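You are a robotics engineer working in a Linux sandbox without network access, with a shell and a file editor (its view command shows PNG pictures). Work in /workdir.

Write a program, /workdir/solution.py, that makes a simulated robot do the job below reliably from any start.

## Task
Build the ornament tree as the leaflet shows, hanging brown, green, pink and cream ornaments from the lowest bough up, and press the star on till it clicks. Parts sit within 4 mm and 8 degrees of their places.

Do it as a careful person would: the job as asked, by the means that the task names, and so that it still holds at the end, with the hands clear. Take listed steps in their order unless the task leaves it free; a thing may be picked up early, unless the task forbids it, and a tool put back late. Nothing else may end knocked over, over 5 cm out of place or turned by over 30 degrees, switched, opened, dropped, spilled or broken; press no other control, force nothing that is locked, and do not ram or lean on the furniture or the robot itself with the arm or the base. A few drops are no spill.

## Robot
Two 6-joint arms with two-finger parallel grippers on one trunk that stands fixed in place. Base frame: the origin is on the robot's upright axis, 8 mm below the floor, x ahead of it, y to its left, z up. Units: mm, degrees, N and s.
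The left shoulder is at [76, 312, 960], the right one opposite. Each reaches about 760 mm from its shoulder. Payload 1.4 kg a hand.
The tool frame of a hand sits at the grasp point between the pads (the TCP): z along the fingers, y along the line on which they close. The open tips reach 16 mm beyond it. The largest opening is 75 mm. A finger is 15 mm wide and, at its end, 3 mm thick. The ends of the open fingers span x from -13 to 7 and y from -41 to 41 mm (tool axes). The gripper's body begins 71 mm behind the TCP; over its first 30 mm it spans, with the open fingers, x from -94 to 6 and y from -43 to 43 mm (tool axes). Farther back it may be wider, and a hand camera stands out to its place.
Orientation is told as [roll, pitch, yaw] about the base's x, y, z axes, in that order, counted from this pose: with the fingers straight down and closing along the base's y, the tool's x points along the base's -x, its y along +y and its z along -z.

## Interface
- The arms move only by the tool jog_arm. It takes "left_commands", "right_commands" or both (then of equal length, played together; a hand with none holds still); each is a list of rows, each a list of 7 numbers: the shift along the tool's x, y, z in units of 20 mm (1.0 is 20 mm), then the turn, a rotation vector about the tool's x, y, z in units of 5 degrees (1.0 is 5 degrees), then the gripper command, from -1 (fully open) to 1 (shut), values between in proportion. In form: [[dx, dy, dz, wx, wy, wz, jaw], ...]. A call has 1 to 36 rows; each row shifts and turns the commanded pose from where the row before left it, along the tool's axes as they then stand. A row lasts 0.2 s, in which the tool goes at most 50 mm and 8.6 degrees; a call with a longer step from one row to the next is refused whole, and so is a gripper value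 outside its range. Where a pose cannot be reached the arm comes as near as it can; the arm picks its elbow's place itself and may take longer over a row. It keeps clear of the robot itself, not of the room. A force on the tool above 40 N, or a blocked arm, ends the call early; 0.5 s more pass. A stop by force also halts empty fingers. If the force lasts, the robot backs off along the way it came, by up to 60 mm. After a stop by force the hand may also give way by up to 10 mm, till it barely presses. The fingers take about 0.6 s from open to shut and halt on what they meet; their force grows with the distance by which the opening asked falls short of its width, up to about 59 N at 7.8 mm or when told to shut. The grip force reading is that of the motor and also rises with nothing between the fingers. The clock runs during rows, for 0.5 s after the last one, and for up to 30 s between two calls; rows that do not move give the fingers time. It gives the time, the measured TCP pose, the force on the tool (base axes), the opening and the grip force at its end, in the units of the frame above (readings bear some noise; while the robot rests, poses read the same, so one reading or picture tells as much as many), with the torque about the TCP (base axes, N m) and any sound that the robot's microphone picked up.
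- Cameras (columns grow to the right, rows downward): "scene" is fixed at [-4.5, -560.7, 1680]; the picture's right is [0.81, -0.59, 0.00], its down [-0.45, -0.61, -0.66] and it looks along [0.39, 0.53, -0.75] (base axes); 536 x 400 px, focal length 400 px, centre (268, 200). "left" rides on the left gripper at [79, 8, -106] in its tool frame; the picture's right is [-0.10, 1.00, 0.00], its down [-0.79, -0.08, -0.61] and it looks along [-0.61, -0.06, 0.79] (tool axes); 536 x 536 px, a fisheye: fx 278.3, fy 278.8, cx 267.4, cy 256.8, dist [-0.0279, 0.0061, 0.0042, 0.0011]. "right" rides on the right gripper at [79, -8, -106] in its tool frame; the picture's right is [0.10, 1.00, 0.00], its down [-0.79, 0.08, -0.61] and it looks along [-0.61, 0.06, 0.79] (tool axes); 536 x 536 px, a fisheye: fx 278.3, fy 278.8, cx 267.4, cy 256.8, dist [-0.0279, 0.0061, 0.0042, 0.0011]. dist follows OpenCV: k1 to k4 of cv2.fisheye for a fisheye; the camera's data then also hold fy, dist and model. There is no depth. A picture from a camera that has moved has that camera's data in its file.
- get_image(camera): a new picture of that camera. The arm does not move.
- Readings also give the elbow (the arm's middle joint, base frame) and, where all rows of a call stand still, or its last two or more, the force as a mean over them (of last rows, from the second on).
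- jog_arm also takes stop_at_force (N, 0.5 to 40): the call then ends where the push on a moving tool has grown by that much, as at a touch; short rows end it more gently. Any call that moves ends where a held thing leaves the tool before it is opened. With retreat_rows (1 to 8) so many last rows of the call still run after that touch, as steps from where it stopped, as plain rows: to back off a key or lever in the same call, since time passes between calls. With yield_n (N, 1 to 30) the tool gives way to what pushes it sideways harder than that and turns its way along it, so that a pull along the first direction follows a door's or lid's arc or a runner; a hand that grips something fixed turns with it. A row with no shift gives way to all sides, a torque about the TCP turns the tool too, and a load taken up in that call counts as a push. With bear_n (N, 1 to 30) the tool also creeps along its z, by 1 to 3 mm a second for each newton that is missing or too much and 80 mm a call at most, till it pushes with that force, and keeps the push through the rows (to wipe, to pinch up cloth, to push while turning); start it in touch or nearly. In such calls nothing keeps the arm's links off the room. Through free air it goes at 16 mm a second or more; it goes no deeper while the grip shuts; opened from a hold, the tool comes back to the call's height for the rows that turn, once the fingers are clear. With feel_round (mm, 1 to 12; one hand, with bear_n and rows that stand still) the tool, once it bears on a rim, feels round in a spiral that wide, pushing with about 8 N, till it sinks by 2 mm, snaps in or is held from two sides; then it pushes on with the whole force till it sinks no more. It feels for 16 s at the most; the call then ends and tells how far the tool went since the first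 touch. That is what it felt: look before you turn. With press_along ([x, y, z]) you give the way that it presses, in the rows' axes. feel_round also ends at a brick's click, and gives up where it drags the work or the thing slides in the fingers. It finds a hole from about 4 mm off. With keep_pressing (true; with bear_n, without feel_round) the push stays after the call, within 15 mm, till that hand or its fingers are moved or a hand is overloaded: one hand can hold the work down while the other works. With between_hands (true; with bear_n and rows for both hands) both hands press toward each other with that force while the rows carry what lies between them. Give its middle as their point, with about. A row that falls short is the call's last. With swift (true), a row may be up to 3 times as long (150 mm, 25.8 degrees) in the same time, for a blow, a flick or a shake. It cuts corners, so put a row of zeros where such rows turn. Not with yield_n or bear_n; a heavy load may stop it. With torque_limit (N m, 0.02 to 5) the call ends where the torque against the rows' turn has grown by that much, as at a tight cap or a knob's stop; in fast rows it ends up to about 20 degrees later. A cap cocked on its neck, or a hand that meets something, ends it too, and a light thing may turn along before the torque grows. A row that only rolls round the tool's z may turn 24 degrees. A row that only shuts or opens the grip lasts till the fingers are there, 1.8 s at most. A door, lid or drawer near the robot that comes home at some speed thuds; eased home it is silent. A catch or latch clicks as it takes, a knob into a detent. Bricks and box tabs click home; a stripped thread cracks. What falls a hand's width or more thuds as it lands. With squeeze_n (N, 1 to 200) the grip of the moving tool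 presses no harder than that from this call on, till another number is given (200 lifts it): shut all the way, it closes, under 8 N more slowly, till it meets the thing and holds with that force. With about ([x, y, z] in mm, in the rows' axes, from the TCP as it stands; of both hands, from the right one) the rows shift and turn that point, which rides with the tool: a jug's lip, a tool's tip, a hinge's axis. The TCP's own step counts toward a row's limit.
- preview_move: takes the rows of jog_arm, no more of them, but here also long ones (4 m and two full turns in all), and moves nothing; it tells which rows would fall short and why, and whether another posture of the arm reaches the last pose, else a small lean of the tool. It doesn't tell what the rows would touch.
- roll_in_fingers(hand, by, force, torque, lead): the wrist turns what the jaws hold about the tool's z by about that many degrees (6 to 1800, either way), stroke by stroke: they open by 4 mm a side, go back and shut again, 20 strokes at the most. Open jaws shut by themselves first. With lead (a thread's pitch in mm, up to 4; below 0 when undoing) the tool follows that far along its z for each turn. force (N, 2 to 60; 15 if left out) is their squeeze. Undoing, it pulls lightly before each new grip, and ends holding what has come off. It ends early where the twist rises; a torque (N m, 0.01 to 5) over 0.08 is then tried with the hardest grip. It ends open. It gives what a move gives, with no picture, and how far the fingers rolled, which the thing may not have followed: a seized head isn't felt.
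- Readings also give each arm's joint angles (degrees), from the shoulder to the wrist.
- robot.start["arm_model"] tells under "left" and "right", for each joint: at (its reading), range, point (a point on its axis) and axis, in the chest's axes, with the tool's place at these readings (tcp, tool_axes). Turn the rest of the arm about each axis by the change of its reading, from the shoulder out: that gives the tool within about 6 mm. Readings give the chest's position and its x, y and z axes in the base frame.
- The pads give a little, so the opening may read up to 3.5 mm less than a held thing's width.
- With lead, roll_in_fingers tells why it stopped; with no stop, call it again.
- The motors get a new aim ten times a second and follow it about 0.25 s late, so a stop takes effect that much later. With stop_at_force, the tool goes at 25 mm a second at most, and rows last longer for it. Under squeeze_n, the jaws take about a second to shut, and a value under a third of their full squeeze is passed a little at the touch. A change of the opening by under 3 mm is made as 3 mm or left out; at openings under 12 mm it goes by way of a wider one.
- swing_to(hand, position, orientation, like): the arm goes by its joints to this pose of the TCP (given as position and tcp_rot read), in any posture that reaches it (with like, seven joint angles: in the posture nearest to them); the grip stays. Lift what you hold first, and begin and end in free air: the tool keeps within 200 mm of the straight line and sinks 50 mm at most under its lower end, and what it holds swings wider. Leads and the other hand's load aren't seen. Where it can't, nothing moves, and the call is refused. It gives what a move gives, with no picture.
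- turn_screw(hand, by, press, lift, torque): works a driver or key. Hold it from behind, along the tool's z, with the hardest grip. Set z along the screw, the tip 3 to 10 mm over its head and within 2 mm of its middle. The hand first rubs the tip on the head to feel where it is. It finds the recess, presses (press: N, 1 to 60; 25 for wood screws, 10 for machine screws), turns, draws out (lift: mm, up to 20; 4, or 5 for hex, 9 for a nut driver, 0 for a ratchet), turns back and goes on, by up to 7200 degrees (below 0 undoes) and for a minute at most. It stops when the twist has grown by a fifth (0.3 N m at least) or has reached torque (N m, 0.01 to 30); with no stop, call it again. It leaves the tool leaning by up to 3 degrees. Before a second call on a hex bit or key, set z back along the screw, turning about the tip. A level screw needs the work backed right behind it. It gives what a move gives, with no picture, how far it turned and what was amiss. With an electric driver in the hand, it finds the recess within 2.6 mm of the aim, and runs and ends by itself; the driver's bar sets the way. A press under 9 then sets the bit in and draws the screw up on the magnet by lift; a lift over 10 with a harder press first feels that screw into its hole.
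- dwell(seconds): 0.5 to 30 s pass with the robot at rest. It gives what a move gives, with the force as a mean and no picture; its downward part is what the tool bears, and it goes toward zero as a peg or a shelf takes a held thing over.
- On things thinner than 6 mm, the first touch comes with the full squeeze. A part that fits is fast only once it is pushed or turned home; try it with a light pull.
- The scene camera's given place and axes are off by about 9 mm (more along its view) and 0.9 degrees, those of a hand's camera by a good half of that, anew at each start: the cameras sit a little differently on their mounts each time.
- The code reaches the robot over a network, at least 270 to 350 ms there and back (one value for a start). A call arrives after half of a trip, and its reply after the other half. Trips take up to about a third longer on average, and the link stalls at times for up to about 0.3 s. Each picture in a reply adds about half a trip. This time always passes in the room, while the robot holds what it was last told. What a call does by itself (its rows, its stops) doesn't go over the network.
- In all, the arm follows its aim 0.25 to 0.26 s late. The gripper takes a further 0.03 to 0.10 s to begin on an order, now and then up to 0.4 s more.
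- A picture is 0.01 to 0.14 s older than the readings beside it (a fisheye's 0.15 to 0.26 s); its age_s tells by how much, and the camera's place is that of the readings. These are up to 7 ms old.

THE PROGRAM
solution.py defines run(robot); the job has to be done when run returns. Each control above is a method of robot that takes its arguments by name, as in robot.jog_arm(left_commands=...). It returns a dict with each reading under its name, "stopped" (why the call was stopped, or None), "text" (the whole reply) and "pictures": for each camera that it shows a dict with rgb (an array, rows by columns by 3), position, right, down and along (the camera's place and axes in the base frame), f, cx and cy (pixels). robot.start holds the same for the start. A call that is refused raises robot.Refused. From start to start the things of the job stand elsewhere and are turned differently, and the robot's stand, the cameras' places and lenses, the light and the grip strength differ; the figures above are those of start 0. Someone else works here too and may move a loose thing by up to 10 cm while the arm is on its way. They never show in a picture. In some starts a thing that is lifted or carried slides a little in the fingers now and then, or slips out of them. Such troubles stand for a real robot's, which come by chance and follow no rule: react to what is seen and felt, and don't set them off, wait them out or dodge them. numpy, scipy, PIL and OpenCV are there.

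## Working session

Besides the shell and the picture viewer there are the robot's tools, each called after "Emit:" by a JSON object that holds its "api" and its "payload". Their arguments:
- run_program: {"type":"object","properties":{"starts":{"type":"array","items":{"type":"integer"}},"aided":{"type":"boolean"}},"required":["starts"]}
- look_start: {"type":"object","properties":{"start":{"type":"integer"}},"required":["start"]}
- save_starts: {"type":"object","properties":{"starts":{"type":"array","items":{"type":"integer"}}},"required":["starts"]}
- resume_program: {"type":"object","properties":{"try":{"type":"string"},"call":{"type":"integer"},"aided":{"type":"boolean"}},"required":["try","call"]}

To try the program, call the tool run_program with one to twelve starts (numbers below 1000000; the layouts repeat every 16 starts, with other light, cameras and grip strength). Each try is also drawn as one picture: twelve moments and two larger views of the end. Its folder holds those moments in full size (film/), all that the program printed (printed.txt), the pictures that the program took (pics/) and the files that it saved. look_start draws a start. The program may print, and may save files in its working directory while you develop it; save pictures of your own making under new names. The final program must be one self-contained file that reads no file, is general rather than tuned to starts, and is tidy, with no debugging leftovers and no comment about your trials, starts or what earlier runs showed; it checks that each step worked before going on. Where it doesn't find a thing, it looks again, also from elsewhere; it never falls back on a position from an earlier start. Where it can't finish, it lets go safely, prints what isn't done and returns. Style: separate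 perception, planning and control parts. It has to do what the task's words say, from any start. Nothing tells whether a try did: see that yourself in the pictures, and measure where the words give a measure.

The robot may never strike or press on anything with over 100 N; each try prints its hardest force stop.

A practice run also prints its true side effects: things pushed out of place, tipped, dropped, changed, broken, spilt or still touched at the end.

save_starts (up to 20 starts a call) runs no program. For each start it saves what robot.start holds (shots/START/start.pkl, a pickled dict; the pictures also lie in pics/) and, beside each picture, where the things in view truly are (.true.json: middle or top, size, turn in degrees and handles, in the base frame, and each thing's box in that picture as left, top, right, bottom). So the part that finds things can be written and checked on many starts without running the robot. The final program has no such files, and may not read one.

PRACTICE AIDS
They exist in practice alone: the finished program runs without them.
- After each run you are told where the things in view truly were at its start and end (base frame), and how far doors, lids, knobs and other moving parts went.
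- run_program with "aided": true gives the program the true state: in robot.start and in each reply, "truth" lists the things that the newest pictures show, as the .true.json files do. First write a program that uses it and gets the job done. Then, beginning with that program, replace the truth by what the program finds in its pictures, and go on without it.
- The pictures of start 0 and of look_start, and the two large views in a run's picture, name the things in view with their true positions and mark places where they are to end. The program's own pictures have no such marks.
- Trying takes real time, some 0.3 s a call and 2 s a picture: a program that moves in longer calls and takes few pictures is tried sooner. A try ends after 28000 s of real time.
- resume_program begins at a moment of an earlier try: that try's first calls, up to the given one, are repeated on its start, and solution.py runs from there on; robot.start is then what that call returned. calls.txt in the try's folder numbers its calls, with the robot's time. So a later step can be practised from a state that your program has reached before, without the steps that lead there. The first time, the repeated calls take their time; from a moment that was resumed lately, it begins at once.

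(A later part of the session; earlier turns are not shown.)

```bash
cd /workdir; mkdir -p v; cat > mont.py <<'E'
import sys,cv2,numpy as np
def mont(ims,cols,out,scale=1):
    ims=[cv2.imread(i) if isinstance(i,str) else i for i in ims]
    ims=[cv2.resize(i,None,fx=scale,fy=scale,interpolation=cv2.INTER_CUBIC if scale>1 else cv2.INTER_AREA) for i in ims]
    h=max(i.shape[0] for i in ims);w=max(i.shape[1] for i in ims)
    rows=(len(ims)+cols-1)//cols
    M=np.zeros((rows*h,cols*w,3),np.uint8)
    for k,i in enumerate(ims):
        M[k//cols*h:k//cols*h+i.shape[0],k%cols*w:k%cols*w+i.shape[1]]=i
    cv2.imwrite(out,M)
if __name__=='__main__':
    mont(sys.argv[4:],int(sys.argv[2]),sys.argv[1],float(sys.argv[3]))
E
python3 mont.py v/a.png 3 1.2 shots/{0,1,2,3,4,5,6,7,8}/pics/000_scene.png
python3 mont.py v/b.png 3 1.2 shots/{9,10,11,12,13,14,15}/pics/000_scene.png
python3 mont.py v/c.png 1 3 shots/0/pics/000_scene.png
python3 - <<'E'
import json,pickle
for s in range(16):
    T={}
    for c in ['scene','left','right']:
        for t in json.load(open(f'shots/{s}/pics/000_{c}.true.json'))['things']:
            T[(t['name'],tuple(t['centre']))]=t
    d=pickle.load(open(f'shots/{s}/start.pkl','rb'))
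    print('==',s,d['left_position'],d['right_position'],d['chest position'],d['pictures']['scene']['position'])
    for k,t in sorted(T.items()):
        print('  ',t['name'],t['centre'],t['size'],t['yaw'],t['tilt'],t['foot_top_z'],{a:b for a,b in t.items() if a not in('name','centre','size','yaw','tilt','foot_top_z','box')} or '')
E
```

```text
== 0 [252.6, 472.4, 1024.6] [267.4, -449.3, 976.0] [-0.2, 0.0, 960.1] [  -4.5 -560.7 1680. ]
   little brown paper ball [272.0, 59.0, 765.0] [44.0, 44.0, 77.0] 88.0 101 [727.0, 803.0] 
   little brown paper ball [353.0, -33.0, 804.0] [44.0, 44.0, 77.0] 11.0 0 [766.0, 842.0] 
   little cream paper drop [591.0, 51.0, 804.0] [44.0, 44.0, 77.0] -78.0 0 [766.0, 842.0] 
   little green paper ball [323.0, -208.0, 759.0] [44.0, 44.0, 77.0] 110.0 124 [716.0, 803.0] 
   little green paper ball [647.0, -240.0, 765.0] [44.0, 44.0, 77.0] -161.0 101 [732.0, 799.0] 
   little pink paper drop [519.0, 35.0, 804.0] [44.0, 44.0, 77.0] -78.0 0 [766.0, 842.0] 
   little pink paper drop [535.0, -43.0, 804.0] [44.0, 44.0, 77.0] -78.0 0 [766.0, 842.0] 
   long fir bough [416.0, 535.0, 781.0] [214.0, 26.0, 14.0] -82.0 0 [774.0, 788.0] 
   longest fir bough [478.0, 545.0, 781.0] [250.0, 26.0, 14.0] -82.0 0 [774.0, 788.0] 
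   ornament tree stand [405.0, 221.0, 876.0] [160.0, 160.0, 257.0] -66.0 0 [748.0, 1005.0] 
   short fir bough [354.0, 526.0, 781.0] [174.0, 25.0, 14.0] -82.0 0 [774.0, 788.0] 
   shortest fir bough [283.0, 571.0, 781.0] [138.0, 24.0, 14.0] -82.0 0 [774.0, 788.0] 
   trunk bead [485.0, -151.0, 783.0] [31.0, 31.0, 35.0] -78.0 0 [766.0, 801.0] 
   trunk bead [548.0, -137.0, 783.0] [31.0, 31.0, 35.0] -78.0 0 [766.0, 801.0] 
   trunk bead [612.0, -124.0, 783.0] [31.0, 31.0, 35.0] -78.0 0 [766.0, 801.0] 
   turned trunk [399.0, -121.0, 798.0] [38.0, 38.0, 65.0] 27.0 0 [766.0, 831.0] 
== 1 [272.7, -11.8, 961.9] [267.4, -321.0, 1018.9] [-0.2, -0.1, 960.0] [ 184.4  213.5 1867.7]
   little brown paper ball [370.0, -263.0, 788.0] [44.0, 44.0, 77.0] 91.0 0 [749.0, 826.0] 
   little brown paper ball [389.0, -462.0, 749.0] [44.0, 44.0, 77.0] 173.0 101 [711.0, 787.0] 
   little cream paper drop [587.0, -220.0, 788.0] [44.0, 44.0, 77.0] -108.0 0 [749.0, 826.0] 
   little green paper ball [319.0, -438.0, 749.0] [44.0, 44.0, 77.0] 17.0 101 [716.0, 783.0] 
   little green paper ball [447.0, -174.0, 788.0] [44.0, 44.0, 77.0] -108.0 0 [749.0, 826.0] 
   little pink paper drop [492.0, -273.0, 788.0] [44.0, 44.0, 77.0] -108.0 0 [749.0, 826.0] 
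   little pink paper drop [517.0, -197.0, 788.0] [44.0, 44.0, 77.0] -108.0 0 [749.0, 826.0] 
   long fir bough [597.0, 304.0, 764.0] [214.0, 26.0, 14.0] -106.0 0 [757.0, 772.0] 
   longest fir bough [657.0, 286.0, 764.0] [250.0, 26.0, 14.0] -106.0 0 [757.0, 772.0] 
   ornament tree stand [566.0, -35.0, 860.0] [160.0, 160.0, 257.0] 162.0 0 [731.0, 988.0] 
   short fir bough [537.0, 322.0, 764.0] [174.0, 25.0, 14.0] -106.0 0 [757.0, 772.0] 
   shortest fir bough [491.0, 392.0, 764.0] [138.0, 24.0, 14.0] -106.0 0 [757.0, 772.0] 
   trunk bead [394.0, -341.0, 767.0] [31.0, 31.0, 35.0] -108.0 0 [749.0, 784.0] 
   trunk bead [456.0, -361.0, 767.0] [31.0, 31.0, 35.0] -108.0 0 [749.0, 784.0] 
   trunk bead [517.0, -381.0, 767.0] [31.0, 31.0, 35.0] -108.0 0 [749.0, 784.0] 
   turned trunk [492.0, -494.0, 748.0] [38.0, 38.0, 65.0] 160.0 95 [719.0, 776.0] 
== 2 [229.6, 496.5, 961.2] [285.7, -423.7, 981.1] [0.1, -0.1, 960.1] [ 191.6 -141.3 1894. ]
   little brown paper ball [321.0, 57.0, 787.0] [44.0, 44.0, 77.0] -84.0 0 [749.0, 825.0] 
   little brown paper ball [329.0, -22.0, 787.0] [44.0, 44.0, 77.0] -84.0 0 [749.0, 825.0] 
   little cream paper drop [542.0, 80.0, 787.0] [44.0, 44.0, 77.0] -84.0 0 [749.0, 826.0] 
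   little green paper ball [368.0, -231.0, 749.0] [44.0, 44.0, 77.0] -135.0 101 [715.0, 783.0] 
   little green paper ball [399.0, -58.0, 787.0] [44.0, 44.0, 77.0] -168.0 0 [749.0, 825.0] 
   little pink paper drop [468.0, 72.0, 787.0] [44.0, 44.0, 77.0] -84.0 0 [749.0, 826.0] 
   little pink paper drop [476.0, -7.0, 787.0] [44.0, 44.0, 77.0] -84.0 0 [749.0, 826.0] 
   long fir bough [412.0, 586.0, 764.0] [214.0, 26.0, 14.0] -86.0 0 [757.0, 771.0] 
   longest fir bough [475.0, 590.0, 764.0] [250.0, 26.0, 14.0] -86.0 0 [757.0, 771.0] 
   ornament tree stand [466.0, 286.0, 859.0] [160.0, 160.0, 257.0] 3.0 0 [731.0, 988.0] 
   short fir bough [349.0, 581.0, 764.0] [174.0, 25.0, 14.0] -86.0 0 [757.0, 771.0] 
   shortest fir bough [282.0, 632.0, 764.0] [138.0, 24.0, 14.0] -86.0 0 [757.0, 771.0] 
   trunk bead [414.0, -109.0, 766.0] [31.0, 31.0, 35.0] -84.0 0 [749.0, 784.0] 
   trunk bead [479.0, -103.0, 766.0] [31.0, 31.0, 35.0] -84.0 0 [749.0, 784.0] 
   trunk bead [544.0, -96.0, 766.0] [31.0, 31.0, 35.0] -84.0 0 [749.0, 784.0] 
   turned trunk [317.0, -88.0, 781.0] [38.0, 38.0, 65.0] -60.0 0 [749.0, 814.0] 
== 3 [311.4, 365.4, 973.1] [292.0, -265.6, 1010.4] [-0.2, -0.1, 960.1] [-384.5 -773.  1772.4]
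   little brown paper ball [300.0, -256.0, 801.0] [44.0, 44.0, 77.0] -110.0 0 [762.0, 839.0] 
   little brown paper ball [321.0, -139.0, 801.0] [44.0, 44.0, 77.0] -83.0 0 [762.0, 839.0] 
   little cream paper drop [536.0, -255.0, 801.0] [44.0, 44.0, 77.0] -110.0 0 [763.0, 839.0] 
   little green paper ball [370.0, -281.0, 801.0] [44.0, 44.0, 77.0] -110.0 0 [762.0, 839.0] 
   little green paper ball [396.0, -205.0, 801.0] [44.0, 44.0, 77.0] -110.0 0 [762.0, 839.0] 
   little pink paper drop [439.0, -305.0, 801.0] [44.0, 44.0, 77.0] -110.0 0 [763.0, 839.0] 
   little pink paper drop [466.0, -230.0, 801.0] [44.0, 44.0, 77.0] -110.0 0 [763.0, 839.0] 
   long fir bough [581.0, 272.0, 778.0] [214.0, 26.0, 14.0] -99.0 0 [770.0, 785.0] 
   longest fir bough [643.0, 262.0, 778.0] [250.0, 26.0, 14.0] -99.0 0 [770.0, 785.0] 
   ornament tree stand [447.0, 13.0, 873.0] [160.0, 160.0, 257.0] -107.0 0 [744.0, 1001.0] 
   short fir bough [519.0, 282.0, 778.0] [174.0, 25.0, 14.0] -99.0 0 [770.0, 785.0] 
   shortest fir bough [465.0, 347.0, 778.0] [138.0, 24.0, 14.0] -99.0 0 [770.0, 785.0] 
   trunk bead [340.0, -371.0, 780.0] [31.0, 31.0, 35.0] -110.0 0 [762.0, 798.0] 
   trunk bead [401.0, -393.0, 780.0] [31.0, 31.0, 35.0] -110.0 0 [762.0, 798.0] 
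   trunk bead [462.0, -414.0, 780.0] [31.0, 31.0, 35.0] -110.0 0 [762.0, 798.0] 
   turned trunk [231.0, -440.0, 761.0] [38.0, 38.0, 65.0] 158.0 95 [732.0, 790.0] 
== 4 [224.0, 503.9, 972.2] [290.3, -417.0, 969.9] [-0.1, 0.1, 960.0] [ -551.1 -1070.4  1906.8]
   little brown paper ball [351.0, -69.0, 798.0] [44.0, 44.0, 77.0] 90.0 1 [759.0, 837.0] 
   little brown paper ball [356.0, 152.0, 760.0] [44.0, 44.0, 77.0] 37.0 101 [723.0, 796.0] 
   little cream paper drop [558.0, 49.0, 798.0] [44.0, 44.0, 77.0] -90.0 0 [760.0, 836.0] 
   little green paper ball [357.0, -247.0, 760.0] [44.0, 44.0, 77.0] -8.0 101 [722.0, 798.0] 
   little green paper ball [410.0, -31.0, 798.0] [44.0, 44.0, 77.0] -90.0 0 [760.0, 836.0] 
   little pink paper drop [484.0, -31.0, 798.0] [44.0, 44.0, 77.0] -90.0 0 [760.0, 836.0] 
   little pink paper drop [484.0, 49.0, 798.0] [44.0, 44.0, 77.0] -90.0 0 [760.0, 836.0] 
   long fir bough [335.0, 643.0, 775.0] [214.0, 26.0, 14.0] -73.0 0 [768.0, 782.0] 
   longest fir bough [395.0, 662.0, 775.0] [250.0, 26.0, 14.0] -73.0 0 [768.0, 782.0] 
   ornament tree stand [373.0, 350.0, 870.0] [160.0, 160.0, 257.0] 177.0 0 [742.0, 999.0] 
   short fir bough [275.0, 625.0, 775.0] [174.0, 25.0, 14.0] -73.0 0 [768.0, 782.0] 
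   shortest fir bough [198.0, 658.0, 775.0] [138.0, 24.0, 14.0] -73.0 0 [768.0, 782.0] 
   trunk bead [413.0, -126.0, 777.0] [31.0, 31.0, 35.0] -90.0 0 [760.0, 795.0] 
   trunk bead [478.0, -126.0, 777.0] [31.0, 31.0, 35.0] -90.0 0 [760.0, 795.0] 
   trunk bead [543.0, -126.0, 777.0] [31.0, 31.0, 35.0] -90.0 0 [760.0, 795.0] 
   turned trunk [348.0, -126.0, 792.0] [38.0, 38.0, 65.0] -90.0 0 [760.0, 825.0] 
== 5 [274.0, 443.6, 1001.5] [298.1, -149.8, 974.0] [0.1, -0.3, 960.1] [ -539.9 -1461.1  2287.3]
   little brown paper ball [258.0, -174.0, 800.0] [44.0, 44.0, 77.0] -167.0 0 [761.0, 838.0] 
   little brown paper ball [293.0, 8.0, 800.0] [44.0, 44.0, 77.0] 116.0 0 [761.0, 838.0] 
   little cream paper drop [495.0, -73.0, 800.0] [44.0, 44.0, 77.0] -101.0 0 [762.0, 838.0] 
   little green paper ball [334.0, -123.0, 800.0] [44.0, 44.0, 77.0] -101.0 0 [761.0, 838.0] 
   little green paper ball [349.0, -45.0, 800.0] [44.0, 44.0, 77.0] -101.0 0 [761.0, 838.0] 
   little pink paper drop [406.0, -137.0, 800.0] [44.0, 44.0, 77.0] -101.0 0 [762.0, 838.0] 
   little pink paper drop [422.0, -59.0, 800.0] [44.0, 44.0, 77.0] -101.0 0 [762.0, 838.0] 
   long fir bough [460.0, 463.0, 777.0] [214.0, 26.0, 14.0] -98.0 0 [769.0, 784.0] 
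   longest fir bough [522.0, 454.0, 777.0] [250.0, 26.0, 14.0] -98.0 0 [769.0, 784.0] 
   ornament tree stand [397.0, 195.0, 872.0] [160.0, 160.0, 257.0] -174.0 0 [743.0, 1000.0] 
   short fir bough [398.0, 472.0, 777.0] [174.0, 25.0, 14.0] -98.0 0 [769.0, 784.0] 
   shortest fir bough [344.0, 536.0, 777.0] [138.0, 24.0, 14.0] -98.0 0 [769.0, 784.0] 
   trunk bead [317.0, -217.0, 779.0] [31.0, 31.0, 35.0] -101.0 0 [761.0, 797.0] 
   trunk bead [381.0, -229.0, 779.0] [31.0, 31.0, 35.0] -101.0 0 [761.0, 797.0] 
   trunk bead [445.0, -242.0, 779.0] [31.0, 31.0, 35.0] -101.0 0 [761.0, 797.0] 
   turned trunk [209.0, -298.0, 760.0] [38.0, 38.0, 65.0] 168.0 95 [736.0, 785.0] 
== 6 [282.3, 435.2, 961.8] [289.5, -166.1, 984.9] [0.2, -0.1, 960.0] [ 267.1 -731.8 1401.6]
   little brown paper ball [252.0, 49.0, 749.0] [44.0, 44.0, 77.0] 19.0 101 [716.0, 783.0] 
   little brown paper ball [257.0, -230.0, 788.0] [44.0, 44.0, 77.0] -36.0 0 [750.0, 827.0] 
   little cream paper drop [442.0, -22.0, 788.0] [44.0, 44.0, 77.0] -77.0 0 [750.0, 827.0] 
   little green paper ball [298.0, -55.0, 788.0] [44.0, 44.0, 77.0] -77.0 0 [750.0, 827.0] 
   little green paper ball [481.0, -311.0, 750.0] [44.0, 44.0, 77.0] -140.0 101 [716.0, 784.0] 
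   little pink paper drop [370.0, -39.0, 788.0] [44.0, 44.0, 77.0] -77.0 0 [750.0, 827.0] 
   little pink paper drop [387.0, -117.0, 788.0] [44.0, 44.0, 77.0] -77.0 0 [750.0, 827.0] 
   long fir bough [336.0, 479.0, 765.0] [214.0, 26.0, 14.0] -93.0 0 [758.0, 772.0] 
   longest fir bough [399.0, 476.0, 765.0] [250.0, 26.0, 14.0] -93.0 0 [758.0, 772.0] 
   ornament tree stand [327.0, 204.0, 860.0] [160.0, 160.0, 257.0] 113.0 0 [732.0, 989.0] 
   short fir bough [273.0, 483.0, 765.0] [174.0, 25.0, 14.0] -93.0 0 [758.0, 772.0] 
   shortest fir bough [214.0, 542.0, 765.0] [138.0, 24.0, 14.0] -93.0 0 [758.0, 772.0] 
   trunk bead [338.0, -225.0, 767.0] [31.0, 31.0, 35.0] -77.0 0 [750.0, 785.0] 
   trunk bead [401.0, -211.0, 767.0] [31.0, 31.0, 35.0] -77.0 0 [750.0, 785.0] 
   trunk bead [465.0, -197.0, 767.0] [31.0, 31.0, 35.0] -77.0 0 [750.0, 785.0] 
   turned trunk [331.0, -173.0, 782.0] [38.0, 38.0, 65.0] -92.0 0 [750.0, 815.0] 
== 7 [272.7, 442.5, 977.0] [296.0, -153.8, 1020.0] [0.2, 0.2, 960.0] [-277.4 -317.  1272.8]
   little brown paper ball [340.0, -161.0, 805.0] [44.0, 44.0, 77.0] 99.0 0 [767.0, 843.0] 
   little brown paper ball [352.0, 76.0, 766.0] [44.0, 44.0, 77.0] -3.0 101 [733.0, 800.0] 
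   little cream paper drop [589.0, -51.0, 805.0] [44.0, 44.0, 77.0] -94.0 0 [767.0, 844.0] 
   little green paper ball [436.0, -120.0, 805.0] [44.0, 44.0, 77.0] -94.0 0 [767.0, 843.0] 
   little green paper ball [441.0, -41.0, 805.0] [44.0, 44.0, 77.0] -94.0 0 [767.0, 843.0] 
   little pink paper drop [509.0, -126.0, 805.0] [44.0, 44.0, 77.0] -94.0 0 [767.0, 844.0] 
   little pink paper drop [515.0, -46.0, 805.0] [44.0, 44.0, 77.0] -94.0 0 [767.0, 844.0] 
   long fir bough [488.0, 503.0, 782.0] [214.0, 26.0, 14.0] -85.0 0 [775.0, 789.0] 
   longest fir bough [551.0, 508.0, 782.0] [250.0, 26.0, 14.0] -85.0 0 [775.0, 789.0] 
   ornament tree stand [522.0, 140.0, 877.0] [160.0, 160.0, 257.0] 168.0 0 [749.0, 1006.0] 
   short fir bough [426.0, 497.0, 782.0] [174.0, 25.0, 14.0] -85.0 0 [775.0, 789.0] 
   shortest fir bough [358.0, 547.0, 782.0] [138.0, 24.0, 14.0] -85.0 0 [775.0, 789.0] 
   trunk bead [431.0, -215.0, 784.0] [31.0, 31.0, 35.0] -94.0 0 [767.0, 802.0] 
   trunk bead [496.0, -220.0, 784.0] [31.0, 31.0, 35.0] -94.0 0 [767.0, 802.0] 
   trunk bead [560.0, -225.0, 784.0] [31.0, 31.0, 35.0] -94.0 0 [767.0, 802.0] 
   turned trunk [335.0, -225.0, 799.0] [38.0, 38.0, 65.0] 108.0 0 [767.0, 832.0] 
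== 8 [259.0, 462.4, 971.6] [295.6, -154.1, 1027.0] [-0.0, 0.1, 960.0] [-220.5 -667.3 1693.2]
   little brown paper ball [213.0, -63.0, 798.0] [44.0, 44.0, 77.0] -113.0 0 [760.0, 836.0] 
   little brown paper ball [248.0, 121.0, 760.0] [44.0, 44.0, 77.0] 130.0 101 [723.0, 797.0] 
   little cream paper drop [449.0, -75.0, 798.0] [44.0, 44.0, 77.0] -113.0 0 [760.0, 837.0] 
   little green paper ball [281.0, -91.0, 798.0] [44.0, 44.0, 77.0] -113.0 0 [760.0, 836.0] 
   little green paper ball [312.0, -18.0, 798.0] [44.0, 44.0, 77.0] -113.0 0 [760.0, 836.0] 
   little pink paper drop [350.0, -120.0, 798.0] [44.0, 44.0, 77.0] -113.0 0 [760.0, 837.0] 
   little pink paper drop [380.0, -46.0, 798.0] [44.0, 44.0, 77.0] -113.0 0 [760.0, 837.0] 
   long fir bough [443.0, 543.0, 775.0] [214.0, 26.0, 14.0] -95.0 0 [768.0, 782.0] 
   longest fir bough [505.0, 538.0, 775.0] [250.0, 26.0, 14.0] -95.0 0 [768.0, 782.0] 
   ornament tree stand [339.0, 218.0, 870.0] [160.0, 160.0, 257.0] -167.0 0 [742.0, 999.0] 
   short fir bough [380.0, 549.0, 775.0] [174.0, 25.0, 14.0] -95.0 0 [768.0, 782.0] 
   shortest fir bough [322.0, 609.0, 775.0] [138.0, 24.0, 14.0] -95.0 0 [768.0, 782.0] 
   trunk bead [246.0, -180.0, 777.0] [31.0, 31.0, 35.0] -113.0 0 [760.0, 795.0] 
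   trunk bead [306.0, -205.0, 777.0] [31.0, 31.0, 35.0] -113.0 0 [760.0, 795.0] 
   trunk bead [366.0, -230.0, 777.0] [31.0, 31.0, 35.0] -113.0 0 [760.0, 795.0] 
   turned trunk [195.0, -119.0, 792.0] [38.0, 38.0, 65.0] -102.0 0 [760.0, 825.0] 
== 9 [310.2, 369.8, 974.7] [284.0, -273.5, 1031.2] [0.1, -0.1, 960.1] [-1354.3  -430.4  2177.9]
   little brown paper ball [273.0, -249.0, 802.0] [44.0, 44.0, 77.0] 93.0 1 [763.0, 841.0] 
   little brown paper ball [306.0, -171.0, 801.0] [44.0, 44.0, 77.0] -125.0 0 [763.0, 840.0] 
   little cream paper drop [500.0, -218.0, 802.0] [44.0, 44.0, 77.0] -92.0 0 [763.0, 840.0] 
   little green paper ball [349.0, -292.0, 801.0] [44.0, 44.0, 77.0] -92.0 0 [763.0, 840.0] 
   little green paper ball [423.0, -100.0, 763.0] [44.0, 44.0, 77.0] -150.0 101 [729.0, 797.0] 
   little pink paper drop [423.0, -295.0, 802.0] [44.0, 44.0, 77.0] -92.0 0 [763.0, 840.0] 
   little pink paper drop [426.0, -215.0, 802.0] [44.0, 44.0, 77.0] -92.0 0 [763.0, 840.0] 
   long fir bough [509.0, 331.0, 778.0] [214.0, 26.0, 14.0] -99.0 0 [771.0, 785.0] 
   longest fir bough [571.0, 321.0, 778.0] [250.0, 26.0, 14.0] -99.0 0 [771.0, 785.0] 
   ornament tree stand [449.0, 33.0, 874.0] [160.0, 160.0, 257.0] 133.0 0 [745.0, 1002.0] 
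   short fir bough [446.0, 341.0, 778.0] [174.0, 25.0, 14.0] -99.0 0 [771.0, 785.0] 
   shortest fir bough [393.0, 406.0, 778.0] [138.0, 24.0, 14.0] -99.0 0 [771.0, 785.0] 
   trunk bead [348.0, -387.0, 781.0] [31.0, 31.0, 35.0] -92.0 0 [763.0, 798.0] 
   trunk bead [413.0, -390.0, 781.0] [31.0, 31.0, 35.0] -92.0 0 [763.0, 798.0] 
   trunk bead [477.0, -392.0, 781.0] [31.0, 31.0, 35.0] -92.0 0 [763.0, 798.0] 
   turned trunk [266.0, -350.0, 796.0] [38.0, 38.0, 65.0] -62.0 0 [763.0, 828.0] 
== 10 [262.6, 460.3, 960.5] [257.4, -461.2, 991.8] [0.1, -0.2, 960.0] [  15.3 -356.3 1751.8]
   little brown paper ball [374.0, -30.0, 787.0] [44.0, 44.0, 77.0] -88.0 0 [749.0, 826.0] 
   little brown paper ball [376.0, -110.0, 787.0] [44.0, 44.0, 77.0] -88.0 0 [749.0, 826.0] 
   little cream paper drop [596.0, -23.0, 787.0] [44.0, 44.0, 77.0] -88.0 0 [749.0, 826.0] 
   little green paper ball [388.0, 83.0, 749.0] [44.0, 44.0, 77.0] -35.0 101 [715.0, 783.0] 
   little green paper ball [450.0, -108.0, 787.0] [44.0, 44.0, 77.0] -88.0 0 [749.0, 826.0] 
   little pink paper drop [522.0, -26.0, 787.0] [44.0, 44.0, 77.0] -88.0 0 [749.0, 826.0] 
   little pink paper drop [524.0, -106.0, 787.0] [44.0, 44.0, 77.0] -88.0 0 [749.0, 826.0] 
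   long fir bough [484.0, 541.0, 764.0] [214.0, 26.0, 14.0] -96.0 0 [757.0, 771.0] 
   longest fir bough [546.0, 535.0, 764.0] [250.0, 26.0, 14.0] -96.0 0 [757.0, 771.0] 
   ornament tree stand [477.0, 200.0, 859.0] [160.0, 160.0, 257.0] -149.0 0 [731.0, 988.0] 
   short fir bough [421.0, 547.0, 764.0] [174.0, 25.0, 14.0] -96.0 0 [757.0, 771.0] 
   shortest fir bough [364.0, 608.0, 764.0] [138.0, 24.0, 14.0] -96.0 0 [757.0, 771.0] 
   trunk bead [455.0, -203.0, 766.0] [31.0, 31.0, 35.0] -88.0 0 [749.0, 784.0] 
   trunk bead [520.0, -201.0, 766.0] [31.0, 31.0, 35.0] -88.0 0 [749.0, 784.0] 
   trunk bead [585.0, -199.0, 766.0] [31.0, 31.0, 35.0] -88.0 0 [749.0, 784.0] 
   turned trunk [355.0, -174.0, 781.0] [38.0, 38.0, 65.0] -125.0 0 [749.0, 814.0] 
== 11 [299.3, 397.2, 973.7] [326.7, -220.9, 977.1] [-0.0, -0.1, 960.1] [ 114.6 -789.1 1909.3]
   little brown paper ball [359.0, -189.0, 803.0] [44.0, 44.0, 77.0] -91.0 0 [765.0, 841.0] 
   little brown paper ball [361.0, -109.0, 803.0] [44.0, 44.0, 77.0] -91.0 0 [765.0, 841.0] 
   little cream paper drop [583.0, -113.0, 803.0] [44.0, 44.0, 77.0] -91.0 0 [765.0, 841.0] 
   little green paper ball [371.0, -394.0, 765.0] [44.0, 44.0, 77.0] 32.0 101 [731.0, 799.0] 
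   little green paper ball [435.0, -111.0, 803.0] [44.0, 44.0, 77.0] -91.0 0 [765.0, 841.0] 
   little pink paper drop [507.0, -192.0, 803.0] [44.0, 44.0, 77.0] -91.0 0 [765.0, 841.0] 
   little pink paper drop [509.0, -112.0, 803.0] [44.0, 44.0, 77.0] -91.0 0 [765.0, 841.0] 
   long fir bough [497.0, 369.0, 780.0] [214.0, 26.0, 14.0] -85.0 0 [773.0, 787.0] 
   longest fir bough [560.0, 374.0, 780.0] [250.0, 26.0, 14.0] -85.0 0 [773.0, 787.0] 
   ornament tree stand [411.0, 59.0, 875.0] [160.0, 160.0, 257.0] -111.0 0 [747.0, 1004.0] 
   short fir bough [434.0, 364.0, 780.0] [174.0, 25.0, 14.0] -85.0 0 [773.0, 787.0] 
   shortest fir bough [367.0, 413.0, 780.0] [138.0, 24.0, 14.0] -85.0 0 [773.0, 787.0] 
   trunk bead [433.0, -286.0, 782.0] [31.0, 31.0, 35.0] -91.0 0 [765.0, 800.0] 
   trunk bead [498.0, -287.0, 782.0] [31.0, 31.0, 35.0] -91.0 0 [765.0, 800.0] 
   trunk bead [563.0, -288.0, 782.0] [31.0, 31.0, 35.0] -91.0 0 [765.0, 800.0] 
   turned trunk [331.0, -269.0, 797.0] [38.0, 38.0, 65.0] -59.0 0 [765.0, 830.0] 
== 12 [276.1, 444.6, 986.9] [245.3, -479.4, 963.3] [-0.1, 0.1, 960.0] [ 191.5  209.  1956.8]
   little brown paper ball [368.0, -56.0, 790.0] [44.0, 44.0, 77.0] -89.0 0 [752.0, 828.0] 
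   little brown paper ball [369.0, -136.0, 790.0] [44.0, 44.0, 77.0] -89.0 0 [752.0, 828.0] 
   little cream paper drop [590.0, -53.0, 790.0] [44.0, 44.0, 77.0] -89.0 0 [752.0, 828.0] 
   little green paper ball [374.0, -271.0, 790.0] [44.0, 44.0, 77.0] 130.0 0 [752.0, 828.0] 
   little green paper ball [443.0, -135.0, 790.0] [44.0, 44.0, 77.0] -89.0 0 [752.0, 828.0] 
   little pink paper drop [516.0, -54.0, 790.0] [44.0, 44.0, 77.0] -89.0 0 [752.0, 828.0] 
   little pink paper drop [517.0, -134.0, 790.0] [44.0, 44.0, 77.0] -89.0 0 [752.0, 828.0] 
   long fir bough [574.0, 509.0, 767.0] [214.0, 26.0, 14.0] -80.0 0 [760.0, 774.0] 
   longest fir bough [637.0, 520.0, 767.0] [250.0, 26.0, 14.0] -80.0 0 [760.0, 774.0] 
   ornament tree stand [562.0, 130.0, 862.0] [160.0, 160.0, 257.0] -110.0 0 [734.0, 991.0] 
   short fir bough [512.0, 498.0, 767.0] [174.0, 25.0, 14.0] -80.0 0 [760.0, 774.0] 
   shortest fir bough [441.0, 542.0, 767.0] [138.0, 24.0, 14.0] -80.0 0 [760.0, 774.0] 
   trunk bead [446.0, -230.0, 769.0] [31.0, 31.0, 35.0] -89.0 0 [752.0, 787.0] 
   trunk bead [511.0, -229.0, 769.0] [31.0, 31.0, 35.0] -89.0 0 [752.0, 787.0] 
   trunk bead [576.0, -229.0, 769.0] [31.0, 31.0, 35.0] -89.0 0 [752.0, 787.0] 
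   turned trunk [449.0, -336.0, 750.0] [38.0, 38.0, 65.0] 1.0 95 [724.0, 776.0] 
== 13 [272.5, 447.3, 977.4] [247.9, -475.7, 999.0] [0.0, -0.1, 960.1] [ 400.3 -675.3 1620. ]
   little brown paper ball [335.0, -207.0, 805.0] [44.0, 44.0, 77.0] -114.0 0 [767.0, 843.0] 
   little brown paper ball [338.0, -329.0, 767.0] [44.0, 44.0, 77.0] 143.0 101 [733.0, 801.0] 
   little cream paper drop [578.0, -51.0, 805.0] [44.0, 44.0, 77.0] -94.0 0 [767.0, 843.0] 
   little green paper ball [335.0, 6.0, 805.0] [44.0, 44.0, 77.0] 3.0 0 [767.0, 843.0] 
   little green paper ball [419.0, -322.0, 767.0] [44.0, 44.0, 77.0] 177.0 101 [731.0, 803.0] 
   little pink paper drop [499.0, -125.0, 805.0] [44.0, 44.0, 77.0] -94.0 0 [767.0, 843.0] 
   little pink paper drop [505.0, -45.0, 805.0] [44.0, 44.0, 77.0] -94.0 0 [767.0, 843.0] 
   long fir bough [427.0, 518.0, 782.0] [214.0, 26.0, 14.0] -79.0 0 [775.0, 789.0] 
   longest fir bough [489.0, 530.0, 782.0] [250.0, 26.0, 14.0] -79.0 0 [775.0, 789.0] 
   ornament tree stand [400.0, 168.0, 877.0] [160.0, 160.0, 257.0] 136.0 0 [749.0, 1006.0] 
   short fir bough [365.0, 506.0, 782.0] [174.0, 25.0, 14.0] -79.0 0 [775.0, 789.0] 
   shortest fir bough [293.0, 548.0, 782.0] [138.0, 24.0, 14.0] -79.0 0 [775.0, 789.0] 
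   trunk bead [420.0, -214.0, 784.0] [31.0, 31.0, 35.0] -94.0 0 [767.0, 802.0] 
   trunk bead [485.0, -219.0, 784.0] [31.0, 31.0, 35.0] -94.0 0 [767.0, 802.0] 
   trunk bead [549.0, -224.0, 784.0] [31.0, 31.0, 35.0] -94.0 0 [767.0, 802.0] 
   turned trunk [423.0, 3.0, 799.0] [38.0, 38.0, 65.0] 74.0 0 [767.0, 832.0] 
== 14 [267.1, 453.6, 966.0] [340.4, -199.6, 967.0] [-0.0, -0.0, 959.9] [-778.8 -853.1 1871.5]
   little brown paper ball [222.0, 50.0, 754.0] [44.0, 44.0, 77.0] -159.0 101 [720.0, 788.0] 
   little brown paper ball [275.0, -58.0, 793.0] [44.0, 44.0, 77.0] -82.0 0 [755.0, 831.0] 
   little cream paper drop [495.0, -28.0, 793.0] [44.0, 44.0, 77.0] -82.0 0 [755.0, 831.0] 
   little green paper ball [349.0, -48.0, 793.0] [44.0, 44.0, 77.0] -82.0 0 [755.0, 831.0] 
   little green paper ball [487.0, -316.0, 755.0] [44.0, 44.0, 77.0] 45.0 101 [721.0, 789.0] 
   little pink paper drop [422.0, -38.0, 793.0] [44.0, 44.0, 77.0] -82.0 0 [755.0, 831.0] 
   little pink paper drop [433.0, -117.0, 793.0] [44.0, 44.0, 77.0] -82.0 0 [755.0, 831.0] 
   long fir bough [421.0, 475.0, 770.0] [214.0, 26.0, 14.0] -81.0 0 [763.0, 777.0] 
   longest fir bough [484.0, 484.0, 770.0] [250.0, 26.0, 14.0] -81.0 0 [763.0, 777.0] 
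   ornament tree stand [372.0, 198.0, 865.0] [160.0, 160.0, 257.0] 25.0 0 [737.0, 994.0] 
   short fir bough [359.0, 465.0, 770.0] [174.0, 25.0, 14.0] -81.0 0 [763.0, 777.0] 
   shortest fir bough [289.0, 511.0, 770.0] [138.0, 24.0, 14.0] -81.0 0 [763.0, 777.0] 
   trunk bead [375.0, -221.0, 772.0] [31.0, 31.0, 35.0] -82.0 0 [755.0, 790.0] 
   trunk bead [439.0, -212.0, 772.0] [31.0, 31.0, 35.0] -82.0 0 [755.0, 790.0] 
   trunk bead [503.0, -203.0, 772.0] [31.0, 31.0, 35.0] -82.0 0 [755.0, 790.0] 
   turned trunk [283.0, -203.0, 787.0] [38.0, 38.0, 65.0] 27.0 0 [755.0, 820.0] 
== 15 [280.1, 437.4, 971.5] [295.0, -156.4, 973.3] [0.1, 0.1, 960.1] [   3.8  605.  1765.9]
   little brown paper ball [255.0, -230.0, 799.0] [44.0, 44.0, 77.0] 64.0 0 [761.0, 838.0] 
   little brown paper ball [256.0, -141.0, 799.0] [44.0, 44.0, 77.0] -100.0 0 [761.0, 838.0] 
   little cream paper drop [488.0, -99.0, 799.0] [44.0, 44.0, 77.0] -100.0 0 [761.0, 838.0] 
   little green paper ball [329.0, -153.0, 799.0] [44.0, 44.0, 77.0] -100.0 0 [761.0, 838.0] 
   little green paper ball [365.0, 26.0, 761.0] [44.0, 44.0, 77.0] 165.0 101 [724.0, 798.0] 
   little pink paper drop [402.0, -165.0, 799.0] [44.0, 44.0, 77.0] -100.0 0 [761.0, 838.0] 
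   little pink paper drop [415.0, -86.0, 799.0] [44.0, 44.0, 77.0] -100.0 0 [761.0, 838.0] 
   long fir bough [448.0, 445.0, 776.0] [214.0, 26.0, 14.0] -102.0 0 [769.0, 783.0] 
   longest fir bough [509.0, 432.0, 776.0] [250.0, 26.0, 14.0] -102.0 0 [769.0, 783.0] 
   ornament tree stand [469.0, 167.0, 871.0] [160.0, 160.0, 257.0] -170.0 0 [743.0, 1000.0] 
   short fir bough [386.0, 458.0, 776.0] [174.0, 25.0, 14.0] -102.0 0 [769.0, 783.0] 
   shortest fir bough [336.0, 525.0, 776.0] [138.0, 24.0, 14.0] -102.0 0 [769.0, 783.0] 
   trunk bead [315.0, -247.0, 778.0] [31.0, 31.0, 35.0] -100.0 0 [761.0, 796.0] 
   trunk bead [380.0, -258.0, 778.0] [31.0, 31.0, 35.0] -100.0 0 [761.0, 796.0] 
   trunk bead [444.0, -269.0, 778.0] [31.0, 31.0, 35.0] -100.0 0 [761.0, 796.0] 
   turned trunk [221.0, -338.0, 759.0] [38.0, 38.0, 65.0] -32.0 95 [734.0, 784.0] 
```

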